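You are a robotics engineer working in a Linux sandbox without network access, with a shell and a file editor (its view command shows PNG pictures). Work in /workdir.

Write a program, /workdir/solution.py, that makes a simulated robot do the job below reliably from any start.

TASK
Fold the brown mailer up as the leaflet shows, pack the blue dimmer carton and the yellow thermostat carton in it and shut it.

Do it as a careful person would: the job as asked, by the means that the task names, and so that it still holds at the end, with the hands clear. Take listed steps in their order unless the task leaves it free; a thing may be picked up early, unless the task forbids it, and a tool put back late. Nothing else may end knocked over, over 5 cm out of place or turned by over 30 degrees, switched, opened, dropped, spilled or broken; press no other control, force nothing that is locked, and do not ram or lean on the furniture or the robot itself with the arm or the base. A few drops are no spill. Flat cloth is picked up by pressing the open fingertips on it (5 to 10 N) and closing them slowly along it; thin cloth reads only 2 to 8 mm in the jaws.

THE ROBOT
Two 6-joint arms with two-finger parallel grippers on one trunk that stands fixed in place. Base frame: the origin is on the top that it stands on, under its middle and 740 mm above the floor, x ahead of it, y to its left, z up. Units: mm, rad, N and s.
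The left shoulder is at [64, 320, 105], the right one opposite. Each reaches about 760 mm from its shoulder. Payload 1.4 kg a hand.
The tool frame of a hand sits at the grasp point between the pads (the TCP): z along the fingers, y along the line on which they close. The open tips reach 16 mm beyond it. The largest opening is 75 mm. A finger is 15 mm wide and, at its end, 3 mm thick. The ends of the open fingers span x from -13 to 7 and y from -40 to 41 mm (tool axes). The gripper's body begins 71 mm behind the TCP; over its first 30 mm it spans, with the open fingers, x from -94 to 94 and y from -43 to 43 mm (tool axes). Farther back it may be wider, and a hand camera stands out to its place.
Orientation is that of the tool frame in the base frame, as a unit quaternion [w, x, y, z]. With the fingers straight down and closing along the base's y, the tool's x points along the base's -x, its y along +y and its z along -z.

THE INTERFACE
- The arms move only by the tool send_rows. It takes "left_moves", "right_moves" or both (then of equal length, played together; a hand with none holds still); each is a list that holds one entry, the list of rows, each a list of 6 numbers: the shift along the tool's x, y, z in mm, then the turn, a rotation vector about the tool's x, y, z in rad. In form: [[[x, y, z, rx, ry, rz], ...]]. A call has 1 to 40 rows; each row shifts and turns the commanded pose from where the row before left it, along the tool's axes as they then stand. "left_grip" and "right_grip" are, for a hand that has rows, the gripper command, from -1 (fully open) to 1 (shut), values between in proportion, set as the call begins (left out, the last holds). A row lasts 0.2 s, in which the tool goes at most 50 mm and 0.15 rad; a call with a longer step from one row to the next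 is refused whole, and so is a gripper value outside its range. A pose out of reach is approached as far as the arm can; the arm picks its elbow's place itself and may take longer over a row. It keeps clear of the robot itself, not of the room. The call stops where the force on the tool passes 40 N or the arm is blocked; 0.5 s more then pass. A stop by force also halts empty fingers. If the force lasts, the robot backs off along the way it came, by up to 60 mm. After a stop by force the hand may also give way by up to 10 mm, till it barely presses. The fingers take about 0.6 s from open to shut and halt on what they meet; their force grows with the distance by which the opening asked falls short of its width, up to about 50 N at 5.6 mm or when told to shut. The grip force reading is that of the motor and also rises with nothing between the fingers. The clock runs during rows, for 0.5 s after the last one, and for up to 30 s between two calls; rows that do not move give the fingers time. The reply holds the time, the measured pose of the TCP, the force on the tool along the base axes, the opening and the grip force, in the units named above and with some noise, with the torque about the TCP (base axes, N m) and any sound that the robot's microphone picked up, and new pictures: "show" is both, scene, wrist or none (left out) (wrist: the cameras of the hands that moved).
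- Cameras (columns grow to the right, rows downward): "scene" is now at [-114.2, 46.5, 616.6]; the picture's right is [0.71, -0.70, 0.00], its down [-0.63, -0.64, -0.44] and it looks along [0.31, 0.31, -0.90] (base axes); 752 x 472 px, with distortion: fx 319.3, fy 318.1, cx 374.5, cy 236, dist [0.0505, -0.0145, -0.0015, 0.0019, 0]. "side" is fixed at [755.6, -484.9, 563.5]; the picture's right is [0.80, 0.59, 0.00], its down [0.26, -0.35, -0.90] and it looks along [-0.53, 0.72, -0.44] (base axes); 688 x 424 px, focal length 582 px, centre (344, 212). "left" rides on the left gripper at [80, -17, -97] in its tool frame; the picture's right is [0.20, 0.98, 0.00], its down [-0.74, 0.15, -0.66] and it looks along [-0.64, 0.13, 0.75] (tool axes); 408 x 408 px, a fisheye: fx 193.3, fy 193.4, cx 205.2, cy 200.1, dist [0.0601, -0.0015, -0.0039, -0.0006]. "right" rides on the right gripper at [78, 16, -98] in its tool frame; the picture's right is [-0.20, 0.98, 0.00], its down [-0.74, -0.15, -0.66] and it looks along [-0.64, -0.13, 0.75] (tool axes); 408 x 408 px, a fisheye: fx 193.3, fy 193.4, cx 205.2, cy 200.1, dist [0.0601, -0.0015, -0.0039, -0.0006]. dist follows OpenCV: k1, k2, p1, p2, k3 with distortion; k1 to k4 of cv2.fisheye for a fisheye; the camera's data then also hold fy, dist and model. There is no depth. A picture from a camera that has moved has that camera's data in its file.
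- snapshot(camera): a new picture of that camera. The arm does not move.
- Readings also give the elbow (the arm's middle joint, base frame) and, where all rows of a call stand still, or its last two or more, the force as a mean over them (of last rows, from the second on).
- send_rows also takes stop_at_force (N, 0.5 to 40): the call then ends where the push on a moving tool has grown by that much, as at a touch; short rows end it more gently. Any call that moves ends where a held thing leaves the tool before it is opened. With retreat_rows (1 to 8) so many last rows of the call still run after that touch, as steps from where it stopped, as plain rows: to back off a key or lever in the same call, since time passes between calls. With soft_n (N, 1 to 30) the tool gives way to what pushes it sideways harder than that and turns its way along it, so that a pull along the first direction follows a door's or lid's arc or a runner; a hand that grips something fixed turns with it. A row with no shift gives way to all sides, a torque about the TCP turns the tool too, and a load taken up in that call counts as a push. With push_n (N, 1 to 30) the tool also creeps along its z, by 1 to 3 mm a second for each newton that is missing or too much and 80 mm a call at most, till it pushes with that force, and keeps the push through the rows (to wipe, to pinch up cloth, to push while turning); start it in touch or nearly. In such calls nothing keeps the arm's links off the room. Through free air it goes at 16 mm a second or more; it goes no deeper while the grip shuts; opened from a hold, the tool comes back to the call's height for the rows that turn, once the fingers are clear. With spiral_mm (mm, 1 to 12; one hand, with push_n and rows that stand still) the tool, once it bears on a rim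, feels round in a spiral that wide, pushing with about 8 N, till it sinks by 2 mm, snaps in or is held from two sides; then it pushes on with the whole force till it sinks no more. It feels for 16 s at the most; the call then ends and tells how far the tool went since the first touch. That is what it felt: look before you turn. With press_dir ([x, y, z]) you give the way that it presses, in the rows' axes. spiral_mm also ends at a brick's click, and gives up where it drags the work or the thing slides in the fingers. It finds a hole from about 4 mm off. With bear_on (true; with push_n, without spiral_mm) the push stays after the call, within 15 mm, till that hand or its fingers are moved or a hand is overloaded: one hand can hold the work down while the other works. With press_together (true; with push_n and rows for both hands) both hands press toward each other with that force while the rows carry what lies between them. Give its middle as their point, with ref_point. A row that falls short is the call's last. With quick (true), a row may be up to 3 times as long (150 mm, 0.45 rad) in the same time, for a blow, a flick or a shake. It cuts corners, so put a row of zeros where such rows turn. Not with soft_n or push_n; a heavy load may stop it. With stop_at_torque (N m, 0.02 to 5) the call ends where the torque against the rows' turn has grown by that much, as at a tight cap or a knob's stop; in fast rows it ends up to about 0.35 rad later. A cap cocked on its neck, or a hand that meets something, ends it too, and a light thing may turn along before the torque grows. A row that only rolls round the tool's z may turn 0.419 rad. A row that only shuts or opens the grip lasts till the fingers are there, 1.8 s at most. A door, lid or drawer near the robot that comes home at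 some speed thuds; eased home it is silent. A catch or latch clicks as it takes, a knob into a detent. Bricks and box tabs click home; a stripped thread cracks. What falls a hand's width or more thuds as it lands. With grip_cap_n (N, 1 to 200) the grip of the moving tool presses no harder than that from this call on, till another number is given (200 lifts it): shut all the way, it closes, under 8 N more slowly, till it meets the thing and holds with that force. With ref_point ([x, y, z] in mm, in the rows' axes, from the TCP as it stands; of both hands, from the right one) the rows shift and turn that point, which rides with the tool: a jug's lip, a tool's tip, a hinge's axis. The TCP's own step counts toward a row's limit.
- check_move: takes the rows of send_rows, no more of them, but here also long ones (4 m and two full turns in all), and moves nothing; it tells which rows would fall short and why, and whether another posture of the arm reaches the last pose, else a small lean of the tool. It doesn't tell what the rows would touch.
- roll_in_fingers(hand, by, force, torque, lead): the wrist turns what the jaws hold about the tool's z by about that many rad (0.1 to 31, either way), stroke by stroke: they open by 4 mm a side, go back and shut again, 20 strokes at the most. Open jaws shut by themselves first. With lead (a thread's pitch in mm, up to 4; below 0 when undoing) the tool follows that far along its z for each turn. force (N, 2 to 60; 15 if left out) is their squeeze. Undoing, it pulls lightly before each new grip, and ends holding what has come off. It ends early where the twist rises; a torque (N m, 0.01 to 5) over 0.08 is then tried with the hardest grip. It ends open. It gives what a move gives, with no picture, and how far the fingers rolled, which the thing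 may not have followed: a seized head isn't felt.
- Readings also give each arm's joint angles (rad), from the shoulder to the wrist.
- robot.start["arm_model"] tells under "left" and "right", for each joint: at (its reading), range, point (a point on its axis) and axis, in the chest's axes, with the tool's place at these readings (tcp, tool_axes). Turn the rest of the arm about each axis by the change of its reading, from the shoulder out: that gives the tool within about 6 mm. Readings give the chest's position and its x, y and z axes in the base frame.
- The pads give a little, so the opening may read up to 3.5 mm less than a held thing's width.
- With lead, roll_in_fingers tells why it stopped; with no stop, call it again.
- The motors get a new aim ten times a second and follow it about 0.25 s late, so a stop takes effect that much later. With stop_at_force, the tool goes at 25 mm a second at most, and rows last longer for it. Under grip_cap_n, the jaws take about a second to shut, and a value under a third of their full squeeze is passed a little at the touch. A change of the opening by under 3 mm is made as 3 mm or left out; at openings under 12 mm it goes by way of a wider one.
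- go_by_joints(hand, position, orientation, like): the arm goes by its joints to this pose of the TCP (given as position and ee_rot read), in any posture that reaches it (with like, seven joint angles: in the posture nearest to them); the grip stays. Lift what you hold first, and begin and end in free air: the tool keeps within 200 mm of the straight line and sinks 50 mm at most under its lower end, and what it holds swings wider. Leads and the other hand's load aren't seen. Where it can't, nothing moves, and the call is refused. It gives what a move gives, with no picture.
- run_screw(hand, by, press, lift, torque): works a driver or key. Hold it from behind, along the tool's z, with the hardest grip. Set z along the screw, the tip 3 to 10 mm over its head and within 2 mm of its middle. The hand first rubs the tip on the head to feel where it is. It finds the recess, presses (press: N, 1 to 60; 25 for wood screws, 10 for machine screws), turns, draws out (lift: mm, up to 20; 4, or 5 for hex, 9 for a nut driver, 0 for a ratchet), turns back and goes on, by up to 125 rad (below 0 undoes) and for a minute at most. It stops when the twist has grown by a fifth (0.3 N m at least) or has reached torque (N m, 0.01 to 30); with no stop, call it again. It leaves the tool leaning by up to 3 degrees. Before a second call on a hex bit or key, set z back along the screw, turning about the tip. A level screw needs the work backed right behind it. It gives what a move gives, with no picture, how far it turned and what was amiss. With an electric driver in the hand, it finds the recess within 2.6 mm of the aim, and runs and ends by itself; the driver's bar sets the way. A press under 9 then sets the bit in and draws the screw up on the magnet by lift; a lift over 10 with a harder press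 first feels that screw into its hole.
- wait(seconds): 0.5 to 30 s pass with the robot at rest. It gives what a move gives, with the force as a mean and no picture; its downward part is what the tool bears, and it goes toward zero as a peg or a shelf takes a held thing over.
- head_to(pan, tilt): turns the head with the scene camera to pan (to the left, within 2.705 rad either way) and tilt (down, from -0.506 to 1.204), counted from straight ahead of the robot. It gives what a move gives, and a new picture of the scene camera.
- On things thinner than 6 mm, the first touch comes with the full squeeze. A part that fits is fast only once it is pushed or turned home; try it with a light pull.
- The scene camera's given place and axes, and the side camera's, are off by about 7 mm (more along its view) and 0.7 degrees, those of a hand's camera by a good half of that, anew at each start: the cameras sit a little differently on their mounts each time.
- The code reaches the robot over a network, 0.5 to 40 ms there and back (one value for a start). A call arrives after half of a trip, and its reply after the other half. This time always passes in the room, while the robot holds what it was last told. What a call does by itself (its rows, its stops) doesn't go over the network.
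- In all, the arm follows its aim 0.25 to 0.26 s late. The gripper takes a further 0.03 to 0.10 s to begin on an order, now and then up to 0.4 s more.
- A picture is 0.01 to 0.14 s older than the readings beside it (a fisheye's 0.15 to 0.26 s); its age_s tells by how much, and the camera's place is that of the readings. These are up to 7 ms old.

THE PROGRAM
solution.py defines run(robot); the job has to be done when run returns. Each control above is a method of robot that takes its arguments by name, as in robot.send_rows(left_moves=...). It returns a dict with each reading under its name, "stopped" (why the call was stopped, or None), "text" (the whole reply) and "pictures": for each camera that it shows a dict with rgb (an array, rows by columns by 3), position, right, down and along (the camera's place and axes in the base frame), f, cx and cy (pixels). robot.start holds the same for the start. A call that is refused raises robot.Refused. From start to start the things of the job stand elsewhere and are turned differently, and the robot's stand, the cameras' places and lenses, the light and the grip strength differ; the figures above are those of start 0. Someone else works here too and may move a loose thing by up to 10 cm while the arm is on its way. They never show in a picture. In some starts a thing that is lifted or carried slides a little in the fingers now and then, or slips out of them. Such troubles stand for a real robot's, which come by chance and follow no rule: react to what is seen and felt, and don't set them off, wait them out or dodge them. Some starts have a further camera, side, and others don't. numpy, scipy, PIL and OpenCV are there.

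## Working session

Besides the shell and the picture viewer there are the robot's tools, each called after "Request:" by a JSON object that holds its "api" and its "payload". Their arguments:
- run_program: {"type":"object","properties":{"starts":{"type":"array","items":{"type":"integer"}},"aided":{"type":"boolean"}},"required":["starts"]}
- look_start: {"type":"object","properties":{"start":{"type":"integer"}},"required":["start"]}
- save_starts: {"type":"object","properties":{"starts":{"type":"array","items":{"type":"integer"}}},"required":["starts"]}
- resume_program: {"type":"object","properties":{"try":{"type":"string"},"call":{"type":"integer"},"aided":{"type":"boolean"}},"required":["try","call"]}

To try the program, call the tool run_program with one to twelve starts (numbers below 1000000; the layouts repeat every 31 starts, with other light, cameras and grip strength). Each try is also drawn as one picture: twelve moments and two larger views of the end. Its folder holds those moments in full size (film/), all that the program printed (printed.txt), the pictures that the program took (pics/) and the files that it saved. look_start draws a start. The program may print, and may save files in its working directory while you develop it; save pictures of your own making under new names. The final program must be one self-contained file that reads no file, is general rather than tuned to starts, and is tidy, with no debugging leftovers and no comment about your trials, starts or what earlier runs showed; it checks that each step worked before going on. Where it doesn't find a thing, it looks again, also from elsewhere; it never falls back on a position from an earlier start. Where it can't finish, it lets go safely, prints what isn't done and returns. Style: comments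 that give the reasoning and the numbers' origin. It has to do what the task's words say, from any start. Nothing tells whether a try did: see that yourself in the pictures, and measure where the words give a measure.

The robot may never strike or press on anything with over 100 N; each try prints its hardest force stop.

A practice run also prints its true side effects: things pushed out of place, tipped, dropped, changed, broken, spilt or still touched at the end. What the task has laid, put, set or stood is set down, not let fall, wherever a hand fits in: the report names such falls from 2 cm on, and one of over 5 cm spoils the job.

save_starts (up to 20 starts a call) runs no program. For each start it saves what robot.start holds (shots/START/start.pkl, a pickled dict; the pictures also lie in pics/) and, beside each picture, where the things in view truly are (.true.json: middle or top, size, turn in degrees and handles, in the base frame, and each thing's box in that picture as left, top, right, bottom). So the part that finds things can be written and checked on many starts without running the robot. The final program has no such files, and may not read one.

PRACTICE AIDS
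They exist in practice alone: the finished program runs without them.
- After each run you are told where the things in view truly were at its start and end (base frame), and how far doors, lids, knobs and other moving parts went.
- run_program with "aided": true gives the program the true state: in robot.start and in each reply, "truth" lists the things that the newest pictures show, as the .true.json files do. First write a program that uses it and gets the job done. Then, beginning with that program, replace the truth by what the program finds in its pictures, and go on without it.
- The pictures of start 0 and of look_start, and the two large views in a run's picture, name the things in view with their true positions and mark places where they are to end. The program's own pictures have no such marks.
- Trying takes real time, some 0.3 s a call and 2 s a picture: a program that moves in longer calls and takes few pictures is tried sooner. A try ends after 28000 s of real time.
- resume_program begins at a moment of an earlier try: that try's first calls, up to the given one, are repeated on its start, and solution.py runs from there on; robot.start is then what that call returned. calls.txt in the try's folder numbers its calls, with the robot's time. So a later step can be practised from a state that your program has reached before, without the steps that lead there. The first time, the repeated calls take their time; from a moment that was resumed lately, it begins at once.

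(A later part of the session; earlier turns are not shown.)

View /workdir/tmp/s.png

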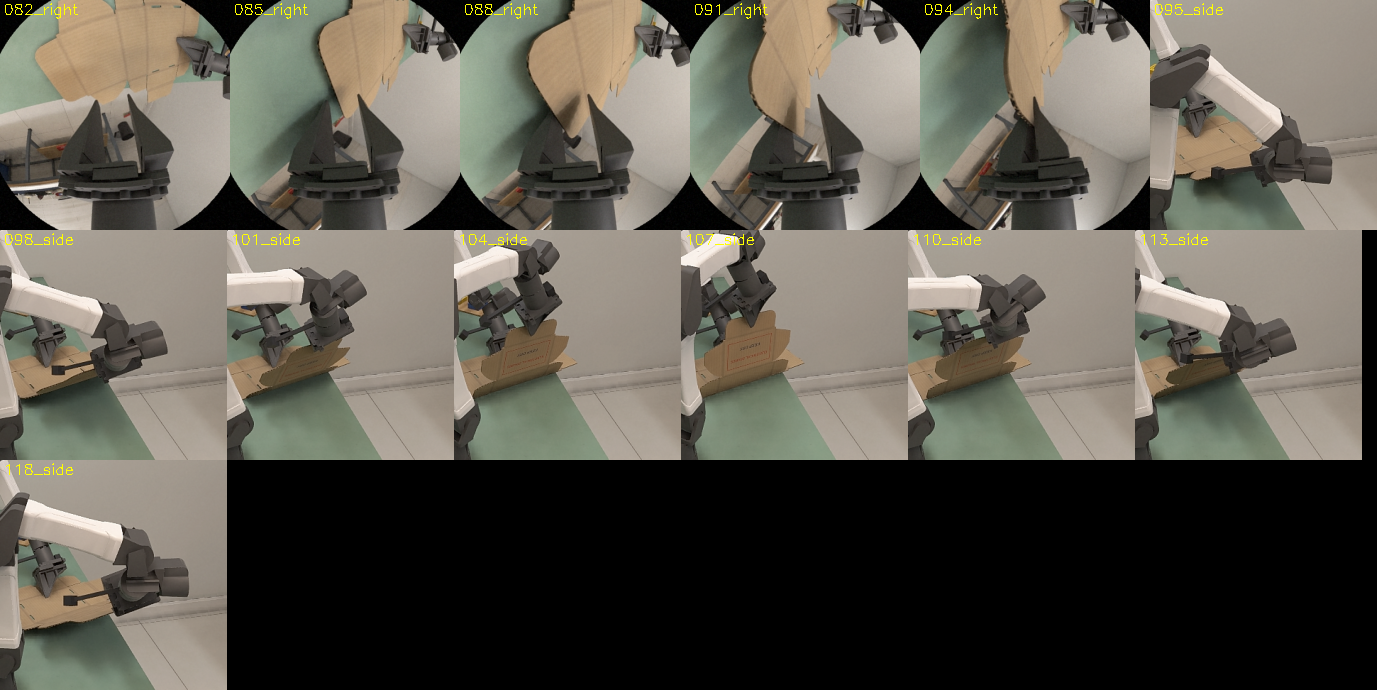

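```bash
cd /workdir && ls && wc -l src/*.py dev/*.py && cat b.sh o.sh
```

```text
__pycache__
b.sh
dev
o.sh
pics
runs
shots
solution.py
src
start0
tmp
  189 src/a_geom.py
   56 src/b2_model.py
  115 src/b_flat.py
  142 src/c_arm.py
   72 src/d_cal.py
   57 src/e_drag.py
   18 dev/arm.py
   36 dev/cal0.py
   25 dev/cam.py
   15 dev/coll.py
   48 dev/common.py
   14 dev/e1.py
   27 dev/e2.py
   64 dev/fit0.py
   54 dev/h0.py
  175 dev/h1.py
   47 dev/harness.py
   24 dev/kin.py
   20 dev/sheet.py
   31 dev/x1.py
   41 dev/x2.py
    4 dev/x3.py
   20 dev/x3b.py
    4 dev/x4.py
   28 dev/x5.py
   37 dev/x6.py
   17 dev/x7.py
 1380 total
#!/bin/bash
# b.sh EXPERIMENT [state.pkl] : dev build
cd /workdir; cat src/*.py dev/harness.py dev/common.py > solution.py
[ -n "$2" ] && python3 -c "print('STATE='+repr(open('$2','rb').read()))" >> solution.py
cat dev/$1.py >> solution.py; python3 -m py_compile solution.py
#!/bin/bash
# o.sh [n] : out.txt of the last n runs
cd /workdir; for d in $(ls runs | sort -n | tail -${1:-1}); do echo "== $d"; cat runs/$d/out.txt; done
```

```bash
cd /workdir && cat src/a_geom.py src/b2_model.py src/b_flat.py
```

```text
import cv2
import numpy as np
from scipy.ndimage import map_coordinates
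from scipy.optimize import least_squares

RAD = np.pi / 180
UP = np.array([0., 0., 1.])


class Trouble(Exception):
    """A step could not be done; the text says which."""


# ------------------------------------------------------------------ geometry

def vec(*a):
    return np.array(a, float)


def unit(v):
    return np.asarray(v, float) / np.linalg.norm(v)


def rot(w):
    return cv2.Rodrigues(np.array(w, float))[0]


def rot_z(a):
    return rot([0, 0, a])


def rotvec(R):
    v = vec(R[2, 1] - R[1, 2], R[0, 2] - R[2, 0], R[1, 0] - R[0, 1]) / 2
    s, c = np.linalg.norm(v), (np.trace(R) - 1) / 2
    if c < -.9:
        return cv2.Rodrigues(R)[0][:, 0]
    return v * (np.arctan2(s, c) / s if s > 1e-9 else 1)


def from_quat(q):
    v = np.array(q[1:], float)
    return rot(unit(v) * 2 * np.arctan2(np.linalg.norm(v), q[0]))


def wrap(a):
    return (a + np.pi) % (2 * np.pi) - np.pi


def sind(a):
    return np.sin(np.asarray(a) * RAD)


def cosd(a):
    return np.cos(np.asarray(a) * RAD)


def tool(tilt, toward, camera):
    """Tool axes: the fingers lean by `tilt` from straight down so that their tips lead in the
    direction `toward`; the camera side (tool x) faces `camera`. All three are in degrees."""
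    upright = rot_z(camera * RAD) @ np.diag([1., -1., -1.])
    return rot(vec(sind(toward), -cosd(toward), 0) * tilt * RAD) @ upright


# ------------------------------------------------------------------ the arms' kinematics
# Link lengths and ranges are those of robot.start["arm_model"]. The wrist axes are such that
# the inverse has a closed form, so every row can be checked before it is sent.

JOINT_LOW = vec(-2.583, -1.536, .035, -1.536, -1.536, -2.059)
JOINT_HIGH = vec(3.019, 2.059, 3.054, 1.536, 1.536, 2.059)
JOINT_STIFFNESS = vec(80, 80, 80, 10, 10, 10) * 1e3      # N mm per rad, from sag under known pushes
WRIST_TO_TCP = vec(44, 0, 166.3)
TIP = vec(0, 0, 16)                      # middle of the fingertips, in tool axes


def forward(q, shoulder):
    a, b, c = np.cumsum(q[1:4])
    r = 20 + 264 * np.sin(a) + 245 * np.sin(b) - 60 * np.cos(b) + 74 * np.sin(c)
    z = 264 * np.cos(a) + 245 * np.cos(b) + 60 * np.sin(b) + 74 * np.cos(c)
    R = rot_z(q[0]) @ rot([0, c, 0]) @ rot([q[4], 0, 0]) @ rot_z(q[5])
    return shoulder + vec(r * np.cos(q[0]), r * np.sin(q[0]), z) + R @ WRIST_TO_TCP, R


def inverse(p, R, shoulder):
    """Joint angles for a TCP pose, and how far the arm is from being stretched out (100 mm as one)."""
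    w = p - R @ WRIST_TO_TCP - shoulder
    q1 = np.arctan2(w[1], w[0])
    m = rot_z(-q1) @ R
    c = np.arctan2(m[0, 2], m[2, 2]) % (2 * np.pi)
    r, z = np.hypot(w[0], w[1]) - 20 - 74 * np.sin(c), w[2] - 74 * np.cos(c)
    fore, d = np.hypot(245, 60), np.hypot(r, z)
    e = np.arccos(np.clip((d * d - 264 ** 2 - fore ** 2) / (2 * 264 * fore), -1, 1))
    a = np.arctan2(r, z) - np.arctan2(fore * np.sin(e), 264 + fore * np.cos(e))
    q3 = e + np.arctan2(60, 245)
    q = vec(q1, a, q3, c - a - q3, -np.arcsin(np.clip(m[1, 2], -1, 1)), np.arctan2(m[1, 0], m[1, 1]))
    return q, (510 - d) / 100


def to_segment(points, a, b):
    u = np.clip((points - a) @ (b - a) / ((b - a) @ (b - a)), 0, 1)
    return np.linalg.norm(points - a - u[:, None] * (b - a), axis=1)


# Balls round the hand's camera, rack ends, fingertips and wrist (tool axes, radius); their sizes and
# those of the robot's foot, upper arm and mast are fitted to what check_move refuses.
HAND_BALLS = vec([88, 0, -108, 20], [17, 0, -112, 20], [-79, 50, -72, 15], [-79, -50, -72, 15], [0, 35, -15, 24],
                 [0, -35, -15, 24], [-60, 0, -157, 40])


def body_gap(q, shoulder):
    """How far (mm) the hand is from its own arm and from the head's mast."""
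    p, R = forward(q, shoulder)
    balls, out = HAND_BALLS[:, :3] @ R.T + p, vec(np.cos(q[0]), np.sin(q[0]), 0)
    pivot = shoulder + 20 * out
    elbow = pivot + 264 * (np.sin(q[1]) * out + np.cos(q[1]) * UP)
    rods = ((shoulder - 105 * UP, pivot, 54), (pivot, elbow, 45), (vec(25, 0, 0), vec(-181, 0, 612), 35))
    return min((to_segment(balls, a, b) - HAND_BALLS[:, 3]).min() - radius for a, b, radius in rods)


# ------------------------------------------------------------------ cameras

class View:
    """A picture with its lens and the best known place of its camera."""

    def __init__(self, picture):
        self.rgb = picture['rgb']
        self.fisheye = picture.get('model') == 'fisheye'
        self.dist = picture['dist']
        self.focal = vec(picture['f'], picture.get('fy', picture['f']))
        self.centre = vec(picture['cx'], picture['cy'])
        u, _, v = np.linalg.svd(np.array([picture[k] for k in ('right', 'down', 'along')]).T)
        self.R, self.t = u @ v, np.array(picture['position'], float)
        self.smooth = cv2.GaussianBlur(self.rgb.astype(np.float32), (0, 0), .7)

    def project(self, points, shift=None):
        """Pixels of points; far outside the picture for those that the lens cannot see."""
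        R, t = (self.R, self.t) if shift is None else self.shifted(shift)
        c, d = (np.asarray(points, float) - t) @ R, self.dist
        if self.fisheye:
            r = np.hypot(c[..., 0], c[..., 1]) + 1e-9
            angle = np.arctan2(r, c[..., 2])
            a2 = angle * angle
            k = angle * (1 + a2 * (d[0] + a2 * (d[1] + a2 * (d[2] + a2 * d[3])))) / r
            x, y, seen = c[..., 0] * k, c[..., 1] * k, angle < 1.3
        else:
            z = np.maximum(c[..., 2], 1e-3)
            x, y = c[..., 0] / z, c[..., 1] / z
            r2 = x * x + y * y
            k, seen = 1 + r2 * (d[0] + r2 * (d[1] + r2 * d[4])), r2 < 2.6
            x, y = (x * k + 2 * d[2] * x * y + d[3] * (r2 + 2 * x * x),
                    y * k + d[2] * (r2 + 2 * y * y) + 2 * d[3] * x * y)
        return np.where(seen[..., None], np.stack([x, y], -1) * self.focal + self.centre, -1e4)

    def shifted(self, shift):
        """The camera's pose after a small move: three mm, then three turns as mm at 200 mm."""
        return rot(shift[3:] / 200) @ self.R, self.t + shift[:3]

    def move(self, shift):
        self.R, self.t = self.shifted(shift)

    def jacobian(self, points, normals):
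        """How far the points' pixels go along `normals` for each part of a small camera move."""
        uv = self.project(points)
        return np.array([((self.project(points, e) - uv) * normals).sum(1) for e in np.eye(6) * .01]).T / .01

    def across(self, points, tangents, outward):
        """Pixels of edge points and the edge's normals in the picture, pointing outward."""
        uv = self.project(points)
        along = self.project(points + tangents) - uv
        n = np.c_[along[:, 1], -along[:, 0]]
        n /= np.linalg.norm(n, axis=1)[:, None] + 1e-9
        return uv, n * np.sign(((self.project(points + outward) - uv) * n).sum(1))[:, None]


def sample(image, uv, outside=0.):
    return map_coordinates(image, [uv[..., 1], uv[..., 0]], order=1, cval=outside)


def profiles(image, uv, normals, reach, outside=0.):
    """The image across each edge point, at every half pixel up to `reach`."""
    s = np.arange(-reach, reach + .01, .5)
    return s, sample(image, uv[:, None] + normals[:, None] * s[:, None], outside)


def peaks(s, strength, least):
    """Where each profile's edge strength peaks (the centroid of the peak), and whether it does."""
    k, top = strength.argmax(1), strength.max(1)
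    w = np.clip(strength - top[:, None] / 2, 0, None) * (abs(np.arange(len(s)) - k[:, None]) < 4)
    return (w * s).sum(1) / (w.sum(1) + 1e-9), (top > least) & (k > 0) & (k < len(s) - 1)


# ------------------------------------------------------------------ the hinged mailer

def mirrored(half):
    return half + [(-x, y) for x, y in half[::-1]]


def panel_table():
    """name: (parent, a point of the crease, direction away from it, outline), all on the flat blank.
    Side panels are named with + or - for their side."""
    ear = [(90, 63), (145, 64.5), (145, 103.5), (119.5, 117.3), (90, 119.5)]
    table = {'floor': (None, (0, 0), (0, 1), mirrored([(93.3, -59), (93.3, 59)])),
             'front': ('floor', (0, -59), (0, -1), mirrored([(90, -121.3), (90, -59)])),
             'back': ('floor', (0, 59), (0, 1), mirrored([(90, 59), (90, 122)])),
             'lid': ('back', (0, 122), (0, 1), mirrored([(82.2, 122), (82.2, 236.2)])),
             'tuck': ('lid', (0, 236.2), (0, 1), mirrored([(77, 236.2), (77, 270), (74, 281), (66, 289), (55, 291.5)]))}
    for s, side in ((1, '+'), (-1, '-')):
        for name, parent, x, outline in (
                ('front ear', 'front', 90, [(x, -y) for x, y in ear]), ('back ear', 'back', 90, ear),
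                ('outer', 'floor', 93.3, [(93.3, -60), (156.3, -60), (156.3, 60), (93.3, 60)]),
                ('top', 'outer' + side, 156.3, [(156.3, -58), (163.1, -56), (163.1, 56), (156.3, 58)]),
                ('inner', 'top' + side, 163.1, [(163.1, -56), (223, -53), (223, 53), (163.1, 56)]),
                ('wing', 'lid', 82.2, [(82.2, 124), (100, 129), (116, 143.5), (128, 160), (135.5, 173), (135.5, 208),
                                       (82.2, 227.3)])):
            table[name + side] = (parent, (s * x, 0), (s, 0), [(s * x, y) for x, y in outline])
    return table


PANELS = panel_table()
MID = 1.5                                # the creases lie in the middle of the card


def panel_frames(angles):
    """For each panel the turn and shift that take its flat points to mailer axes; angles in degrees."""
    frames = {None: (np.eye(3), np.zeros(3))}
    for name, (parent, point, away, _) in PANELS.items():
        (R, t), point = frames[parent], vec(*point, MID)
        fold = rot(vec(away[1], -away[0], 0) * angles.get(name, 0) * RAD)
        frames[name] = (R @ fold, t + R @ (point - fold @ point))
    return frames


def on_panel(angles, name, x, y, z=MID):
    R, t = panel_frames(angles)[name]
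    return R @ vec(x, y, z) + t


def springback(angle):
    """Where a crease comes to rest after it was folded this far: it gives for 15 degrees, then keeps 60 %."""
    return .6 * max(angle - 15, 0)


def crease_torque(angle, length):
    """N mm that hold a crease of this length at an angle beyond any that it had before."""
    return .035 * length * (angle - springback(angle))


# ------------------------------------------------------------------ the flat blank
# Mailer axes: origin under the middle of the floor panel, X along the front wall, Y toward the
# lid. Sizes (mm) are measured on the blank; the card is 3 mm thick.

# Free edges of the +X half; None breaks the line at slits and tabs, which show badly.
OUTLINE = [(10, -121.3), (90, -121.3), None, (91, -119.5), (119.5, -117.3), (145, -103.5), (145, -64.5), None,
           (147, -60), (156, -60), None, (163, -56), (223, -53), (223, -42), None, (223, -18), (223, 18), None,
           (223, 42), (223, 53), (163, 56), None, (156, 60), (147, 60), None, (145, 64.5), (145, 103.5),
           (119.5, 117.3), None, (100, 129), (116, 143.5), (128, 160), (135.5, 173), (135.5, 208), (83, 227), None,
           (77, 238), (77, 270), (74, 281), (66, 289), (55, 291.5), (0, 291.5)]
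SLOTS = [(84.2, 18), (84.2, 43), (89.3, 43), (89.3, 18), (84.2, 18), None,
         (84.2, -43), (84.2, -18), (89.3, -18), (89.3, -43), (84.2, -43)]


def edge_points(line, spacing=4):
    """Points and outward normals along a line of the +X half and its mirror image."""
    out = []
    for a, b in zip(line, line[1:]):
        if a and b:
            a, b = vec(*a, 0), vec(*b, 0)
            n = max(1, int(np.linalg.norm(b - a) / spacing))
            out += [np.r_[a + (b - a) * (i + .5) / n, np.cross(unit(b - a), UP)] for i in range(n)]
    out = np.vstack([out, np.array(out) * [-1, 1, 1, -1, 1, 1]])
    return out[:, :3], out[:, 3:]


RIM, WITH_SLOTS = edge_points(OUTLINE), edge_points(OUTLINE + [None] + SLOTS)


def placed(pose, points):
    """Base-frame places of points given in mailer axes; pose is (x, y, yaw)."""
    return np.asarray(points, float) @ rot_z(pose[2]).T + vec(pose[0], pose[1], 0)


def redness(view):
    """log(R/G): above 0.1 on card, below -0.06 on the green top, whatever the shade."""
    return np.log((view.smooth[..., 0] + 6) / (view.smooth[..., 1] + 6))


def cardness(view):
    """+1 on card, -1 on the green top, 0 on whatever else may hide either."""
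    red, (r, g, b) = redness(view), np.moveaxis(view.smooth + 6, 2, 0)
    return ((red > .1) & (red < .5) & (g > b * 1.05) & (g > 35)) * 1. - ((red < -.06) & (g > b) & (g > 35))


def outline_probes(depth):
    """Points (mailer axes) `depth` inside and outside the blank's outline, and +1 or -1 for each."""
    points, out = RIM[0][::2], RIM[1][::2]
    return np.vstack([points - out * depth, points + out * depth]), np.repeat([1., -1.], len(points))


def aim_camera(view, pose):
    """Turn a hand's camera, which may be read 10 degrees wrong, to where the blank's outline matches best."""
    card, (points, signs) = cv2.GaussianBlur(cardness(view), (0, 0), 2), outline_probes(7)
    points, span = placed(pose, points), np.arange(-12, 13, 1.5)
    turns = [np.r_[0, 0, 0, view.R @ vec(a, b, c) * RAD * 200] for a in span for b in span for c in (-6, -3, 0, 3, 6)]
    view.move(max(turns, key=lambda turn: sample(card, view.project(points, turn)) @ signs))


def fit_camera(view, pose, reaches=(12, 7, 4, 3, 2.5)):
    """Move a view's camera till the flat blank at `pose` lies on its outline in the picture.
    Gives the information matrix of that camera pose, or None where too little shows."""
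    red, turn = redness(view), rot_z(pose[2])
    for reach in reaches:
        flat, out = RIM if reach > 5 else WITH_SLOTS
        points, out = placed(pose, flat), out @ turn.T
        points[:, 2] = np.where(((view.t - points) * out).sum(1) > 0, 0, 3)   # near edges show their foot
        uv, n = view.across(points, np.cross(UP, out), out)
        s, v = profiles(red, uv, n, reach + 2)
        lit = profiles(view.smooth[..., 1], uv, n, reach + 2)[1] > 30
        step = (v[:, 2:-6] - v[:, 6:-2]) * (v[:, :-8] > .1) * (v[:, 8:] < -.06) * lit[:, 8:]
        d, ok = peaks(s[4:-4], step, .1)
        if ok.sum() < 40:
            return None
        points, n, goal = points[ok], n[ok], (uv + n * d[:, None])[ok]
        for _ in range(4):
            miss, J = ((view.project(points) - goal) * n).sum(1), view.jacobian(points, n)
            w = 1 / (1 + (miss / (reach / 4)) ** 2)
            info = J.T @ (J * w[:, None])
            view.move(-np.linalg.solve(info + np.eye(6) * 1e-3, J.T @ (w * miss)))
    return info if (abs(miss) < 1).sum() > 60 and np.median(abs(miss)) < .5 else None


def finger_edges():
    """Points, tangents and outward normals (tool axes) of the open fingers' outline as their camera sees it."""
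    outer, inner = np.arange(12., -47, -2), np.arange(12., -23, -2)
    lines = [(np.c_[0 * outer + 6, np.interp(outer, [-48, -12, 13], [59.1, 44.15, 39.7]), outer], 1),
             (np.c_[np.interp(inner, [-24, -8, 0, 6, 13], [-35.1, -23.9, -18.4, -13, -6.7]), 0 * inner + 37.5, inner], -1)]
    half = np.vstack([np.c_[p, np.gradient(p, axis=0), np.tile([0, out, 0], (len(p), 1))] for p, out in lines])
    both = np.vstack([half, half * np.tile([1, -1, 1], 3)])
    return both[:, :3], both[:, 3:6], both[:, 6:]


def fit_mount(views, R, t):
    """A hand camera's true pose in tool axes, from where the open fingers show in its pictures.
    The given pose (R, t) is off by some 3.5 mm and 0.3 degrees, which sets the weights."""
    view, (points, tangents, out) = views[0], finger_edges()
    grey = np.max([v.smooth.mean(2) for v in views], 0)      # only the fingers are dark in all
    kept, view.R, view.t = (view.R, view.t), R, t
    total, prior = np.zeros(6), np.diag(vec(7, 7, 7, 1.7, 1.7, 1.7) ** -2.)
    for reach in (14, 10, 7, 5, 4, 3, 2.5, 2.5):
        uv, n = view.across(points, tangents, out)
        s, v = profiles(grey, uv, n, reach + 1)
        d, ok = peaks(s[2:-2], (v[:, 4:] - v[:, :-4]) * (v[:, :-4] < 100), 14)
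        goal = uv + n * d[:, None]
        for _ in range(3):
            miss, J = ((view.project(points) - goal) * n).sum(1), view.jacobian(points, n)
            w = ok / (1 + (miss / (reach / 5)) ** 2) / 6
            shift = -np.linalg.solve(J.T @ (J * w[:, None]) + prior, J.T @ (w * miss) + prior @ total)
            total += shift
            view.move(shift)
    mount, (view.R, view.t) = (view.R, view.t), kept
    return mount if (ok & (abs(miss) < 1)).mean() > .6 else (R, t)
```

```bash
cd /workdir && cat src/c_arm.py src/d_cal.py src/e_drag.py
```

```text
# ------------------------------------------------------------------ moving

class Arm:
    """One arm. A `pose` is (fingertip middle, tool axes) as they truly lie in the base frame."""

    def __init__(self, name, start):
        self.name, self.side = name, 1 if name == 'right' else -1
        self.shoulder = vec(60, -300 * self.side, 105)
        self.offset = np.zeros(9)              # true less read: six joint angles, the shoulder's place
        self.read(start)
        self.command = self.reading
        view = View(start['pictures'][name])
        p, R = self.reading
        self.given_mount = self.mount = (R.T @ view.R, R.T @ (view.t - p))

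    def read(self, reply):
        if self.name + '_position' in reply:
            self.reading = (vec(*reply[self.name + '_position']), from_quat(reply[self.name + '_ee_rot']))
            self.force = vec(*reply.get(self.name + '_mean force', reply[self.name + '_wrist_force']))
            self.opening = reply[self.name + '_gripper_width']

    def joints(self, read=None):
        return inverse(*(read or self.reading), self.shoulder)[0]

    def true_tcp(self, q, offset):
        return forward(q + offset[:6], self.shoulder + offset[6:])

    def pose_at(self, q):
        p, R = self.true_tcp(q, self.offset)
        return p + R @ TIP, R

    def pose(self):
        return self.pose_at(self.joints())

    def aim(self):
        return self.pose_at(self.joints(self.command))

    def solve(self, pose):
        """The joint readings that put the hand at a pose, and their room (rad) to the limits;
        200 mm between the hand and the robot's body count as one radian."""
        p, R = pose[0] - pose[1] @ TIP, pose[1]
        q, stretch = inverse(p, R, self.shoulder + self.offset[6:])
        q = q - self.offset[:6]
        return q, min((q - JOINT_LOW).min(), (JOINT_HIGH - q).min(), stretch, body_gap(q, self.shoulder) / 200)

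    def room(self, poses):
        return min(self.solve(pose)[1] for pose in poses)

    def loaded(self, pose, force):
        """The pose to command so that the fingertips, at `pose`, press with `force` (N). The joints are
        springs; across the fingers the hand gives 5 mm for each newton, far too much to leave out."""
        q = self.solve(pose)[0]
        tip = self.pose_at(q)[0]
        torque = np.array([(self.pose_at(q + e)[0] - tip) @ force for e in np.eye(6) * 1e-4]) / 1e-4
        return self.pose_at(q + torque / JOINT_STIFFNESS)

    def camera_at(self, q, offset):
        p, R = self.true_tcp(q, offset)
        return R @ self.mount[0], p + R @ self.mount[1]


class Body:
    """Both arms and the cameras."""

    def __init__(self, robot):
        self.robot = robot
        self.left, self.right = self.arms = [Arm(name, robot.start) for name in ('left', 'right')]

    def take(self, reply):
        for arm in self.arms:
            arm.read(reply)
        return reply

    def move(self, paths, step=25, rest=1, grip=None, swing=False, **options):
        """Take each arm of `paths` through its poses, at `step` mm a row, then stand for `rest` rows.
        The way between two poses is straight, or by the joints with `swing`. Gives why it stopped, or None."""
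        paths = {arm: list(p) if isinstance(p, list) else [p] for arm, p in paths.items()}
        legs = max(1, *map(len, paths.values()))
        paths = {arm: ([arm.aim()] + p + (p[-1:] or [arm.aim()]) * legs) for arm, p in paths.items()}
        track = {arm: [] for arm in paths}
        for k in range(legs):
            n = max(max(np.linalg.norm(p[k + 1][0] - p[k][0]) / step * (1.25 if swing else 1),
                        np.linalg.norm(rotvec(p[k][1].T @ p[k + 1][1])) / .11) for p in paths.values())
            parts = np.linspace(0, 1, max(1, int(np.ceil(n))) + 1)[1:]
            for arm, p in paths.items():
                (a, A), (b, B) = p[k], p[k + 1]
                if swing:
                    qa, (qb, room) = arm.solve((a, A))[0], arm.solve((b, B))
                    solved = [(qa + (qb - qa) * u, room) for u in parts]
                else:
                    solved = [arm.solve((a + (b - a) * u, A @ rot(rotvec(A.T @ B) * u))) for u in parts]
                if min(room for _, room in solved) < .003:
                    raise Trouble(f'the {arm.name} hand cannot reach {b.round()}')
                track[arm] += [forward(q, arm.shoulder) for q, _ in solved]
        for arm in track:
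            track[arm] += track[arm][-1:] * rest
        for arm, width in (grip or {}).items():
            options[arm.name + '_grip'] = float(np.clip(1 - width / 37.5, -1, 1))
        return self.send(track, options)

    def send(self, track, options):
        count = len(next(iter(track.values())))
        for first in range(0, count, 40):
            for arm, poses in track.items():
                rows = []
                for p, R in poses[first:first + 40]:
                    p0, R0 = arm.command
                    rows.append(np.r_[R0.T @ (p - p0), rotvec(R0.T @ R)].round(6).tolist())
                    arm.command = (p, R)
                options[arm.name + '_moves'] = [rows]
            reply = self.take(self.robot.send_rows(**options))
            stop = reply['stopped'] or ('out of reach' in reply['text'] and 'out of reach')
            if stop:
                for arm in track:
                    arm.command = arm.reading
                return stop
        return None

    def touch(self, poses):
        """Lower hands till they bear on what should lie right under them at `poses`, and correct the arms'
        heights by it: pictures fix the height only to 4 mm, more than the card is thick."""
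        def lowered(by):
            return {arm: (p - by * UP, R) for arm, (p, R) in poses.items()}

        self.move(lowered(-8), step=12, rest=0)
        for depth in (10, 16):
            self.move(lowered(depth), step=5, rest=2)
            # A free hand rests within 2 mm of its aim; 4.5 mm above it, it presses with about 5 N.
            landed = [arm for arm in poses if arm.pose()[0][2] - arm.aim()[0][2] > 4.5]
            if len(landed) == len(poses):
                break
        for arm in landed:
            arm.offset[8] -= arm.pose()[0][2] - poses[arm][0][2]
        return landed

    def hand_view(self, arm):
        """A new picture of a hand's camera, placed by the calibrated arm."""
        view = View(self.robot.snapshot(camera=arm.name)['pictures'][arm.name])
        view.R, view.t = arm.camera_at(arm.joints(), arm.offset)
        return view


# ------------------------------------------------------------------ calibration on the flat blank

AHEAD = vec(0, .46, 1.28, 1.40, 0, 0)     # joint angles: the hand points down, 340 mm ahead


class Survey:
    """Finds the arms' joint offsets and the head camera's true place from pictures of the flat
    blank: it is a large, flat target of known shape that every camera can see."""

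    def __init__(self, body):
        self.body, self.poses, self.looks = body, [], []
        self.head_shift = np.zeros(6)

    def add(self, view, arm=None, q=None):
        """Enter a picture of the blank at its newest place. Tells whether the outline was found."""
        given = (view.R, view.t) if arm is None else None
        if arm is None:
            view.move(self.head_shift)
        pose = self.poses[-1]
        info = fit_camera(view, pose)
        if info is None:
            return False
        # Edges are found to some 0.7 px; the joints' play lets a hand's camera wander by 1.2 mm more.
        spread = np.linalg.inv(info + np.eye(6) * 1e-4) * .5 + np.eye(6) * (1.5 if arm else .1)
        back = rot_z(-pose[2])
        self.looks.append((arm, q, given, len(self.poses) - 1, back @ view.R, back @ (view.t - placed(pose, [0, 0, 0])),
                           np.linalg.cholesky(np.linalg.inv(spread)).T))
        return True

    def solve(self):
        arms = self.body.arms

        def misfit(x):
            offsets, head, poses = x[:18].reshape(2, 9), x[18:24], x[24:].reshape(-1, 3)
            out = [head / [7, 7, 7, 2.5, 2.5, 2.5], ((poses - self.poses) / [50, 50, .2]).ravel()]
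            for arm, offset in zip(arms, offsets):
                # The hand lies 2 to 6 degrees off its reading, yet straight ahead only some millimetres.
                drift = arm.true_tcp(AHEAD, offset)[0] - forward(AHEAD, arm.shoulder)[0]
                out += [offset[:6] / RAD / [.6, .6, .6, 3.5, 3.5, 3.5], drift / 5]
            for arm, q, given, k, R, t, weight in self.looks:
                if arm:
                    A, a = arm.camera_at(q, offsets[arms.index(arm)])
                else:
                    A, a = rot(head[3:] / 200) @ given[0], given[1] + head[:3]
                miss = weight @ np.r_[a - placed(poses[k], t), rotvec(A @ (rot_z(poses[k, 2]) @ R).T) * 200]
                out.append(miss / (1 + miss @ miss / 25) ** .25)      # a wrong match counts for less
            return np.concatenate(out)

        x = np.r_[arms[0].offset, arms[1].offset, self.head_shift, np.ravel(self.poses)]
        x = least_squares(misfit, x, x_scale='jac', max_nfev=15).x
        arms[0].offset, arms[1].offset, self.head_shift = x[:9], x[9:18], x[18:24]
        self.poses = list(x[24:].reshape(-1, 3))

    def survey(self, arm, poses):
        """Picture the blank from several poses of one hand, whose fingers are open."""
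        views = []
        for pose in poses:
            self.body.move({arm: pose}, swing=True, rest=2, grip={arm: 75})
            views.append((self.body.hand_view(arm), arm.joints()))
        if arm.mount is arm.given_mount:
            arm.mount = fit_mount([view for view, _ in views], *arm.mount)
        found = 0
        for view, q in views:
            view.R, view.t = arm.camera_at(q, arm.offset)
            if sum(look[0] is arm for look in self.looks) < 2:
                aim_camera(view, self.poses[-1])
            if self.add(view, arm, q):
                found += 1
                self.solve()
        return found



# ------------------------------------------------------------------ sliding the blank

# Places on the blank (mailer axes) where a fingertip can bear without covering a crease.
PRESS_POINTS = [vec(s * x, y, 4) for x, y in ((0, -90), (65, -90), (0, 0), (60, 0), (125, 0), (190, 0), (65, 90), (0, 180),
                                              (55, 180), (0, 260)) for s in ((1, -1) if x else (1,))]
PIVOT = vec(0, 35, 0)                    # about the middle of the blank's area
TOP_FRICTION = .55                       # of card on the top, from the force that makes it slide


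def between(a, b, u):
    """The blank's pose at the part `u` of a slide from a to b: it turns evenly about its middle."""
    yaw = a[2] + wrap(b[2] - a[2]) * u
    middle = placed(a, PIVOT) * (1 - u) + placed(b, PIVOT) * u
    return np.r_[(middle - rot_z(yaw) @ PIVOT)[:2], yaw]


def bearing_pose(arm, point, turn):
    """Fingertips on a point, leaning the more the farther it is; the camera is `turn` from facing the shoulder."""
    out = point - arm.shoulder
    azimuth = np.arctan2(out[1], out[0]) / RAD
    return point, tool(np.clip((np.hypot(*out[:2]) - 250) / 5, 10, 45), azimuth, azimuth + 180 + arm.side * turn)


def plan_stroke(body, a, b, supported):
    """For each hand the poses in which it follows a point of the blank from a to b, or None if there are none."""
    options = []
    for arm in body.arms:
        options.append([])
        for point in PRESS_POINTS:
            way = [placed(between(a, b, u), point) for u in np.linspace(0, 1, 7)]
            if all(map(supported, way)):
                paths = [[bearing_pose(arm, p, turn) for p in way] for turn in (0, 45, 90)]
                rooms = [arm.room(path[::3] + [(p + 45 * UP, R) for p, R in path[::6]]) for path in paths]
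                if max(rooms) > .06:
                    options[-1].append((min(max(rooms), .2), np.array(way), paths[np.argmax(rooms)]))
    # Far apart, the fingertips turn the blank without slipping; side by side, the arms do not cross.
    pairs = [(min(l[0], r[0]) * 500 + min(np.linalg.norm(l[1][0] - r[1][0]), 300), l[2], r[2])
             for l in options[0] for r in options[1]
             if (l[1] - r[1])[:, 1].min() > 120 and np.linalg.norm(l[1][0] - r[1][0]) > 200]
    return dict(zip(body.arms, max(pairs, key=lambda pair: pair[0])[1:])) if pairs else None


def stroke(body, paths, press=7):
    """Bear on the blank with both shut hands and slide it along their paths."""
    body.move({arm: (path[0][0] + 45 * UP, path[0][1]) for arm, path in paths.items()}, swing=True,
              grip=dict.fromkeys(paths, 0))
    body.touch({arm: path[0] for arm, path in paths.items()})
    pulled = {}
    for arm, path in paths.items():
        moves = np.gradient([p for p, _ in path], axis=0)
        pulls = moves / np.maximum(np.linalg.norm(moves, axis=1), 2)[:, None] * TOP_FRICTION
        pulled[arm] = [arm.loaded(pose, (pull - UP) * press) for pose, pull in zip(path, pulls)]
    body.move(pulled, step=18)
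    # The sideways strain is let out first, or the fingers would flick the blank as they leave it.
    body.move({arm: [arm.pose(), (arm.pose()[0] + 45 * UP, path[-1][1])] for arm, path in paths.items()})
```

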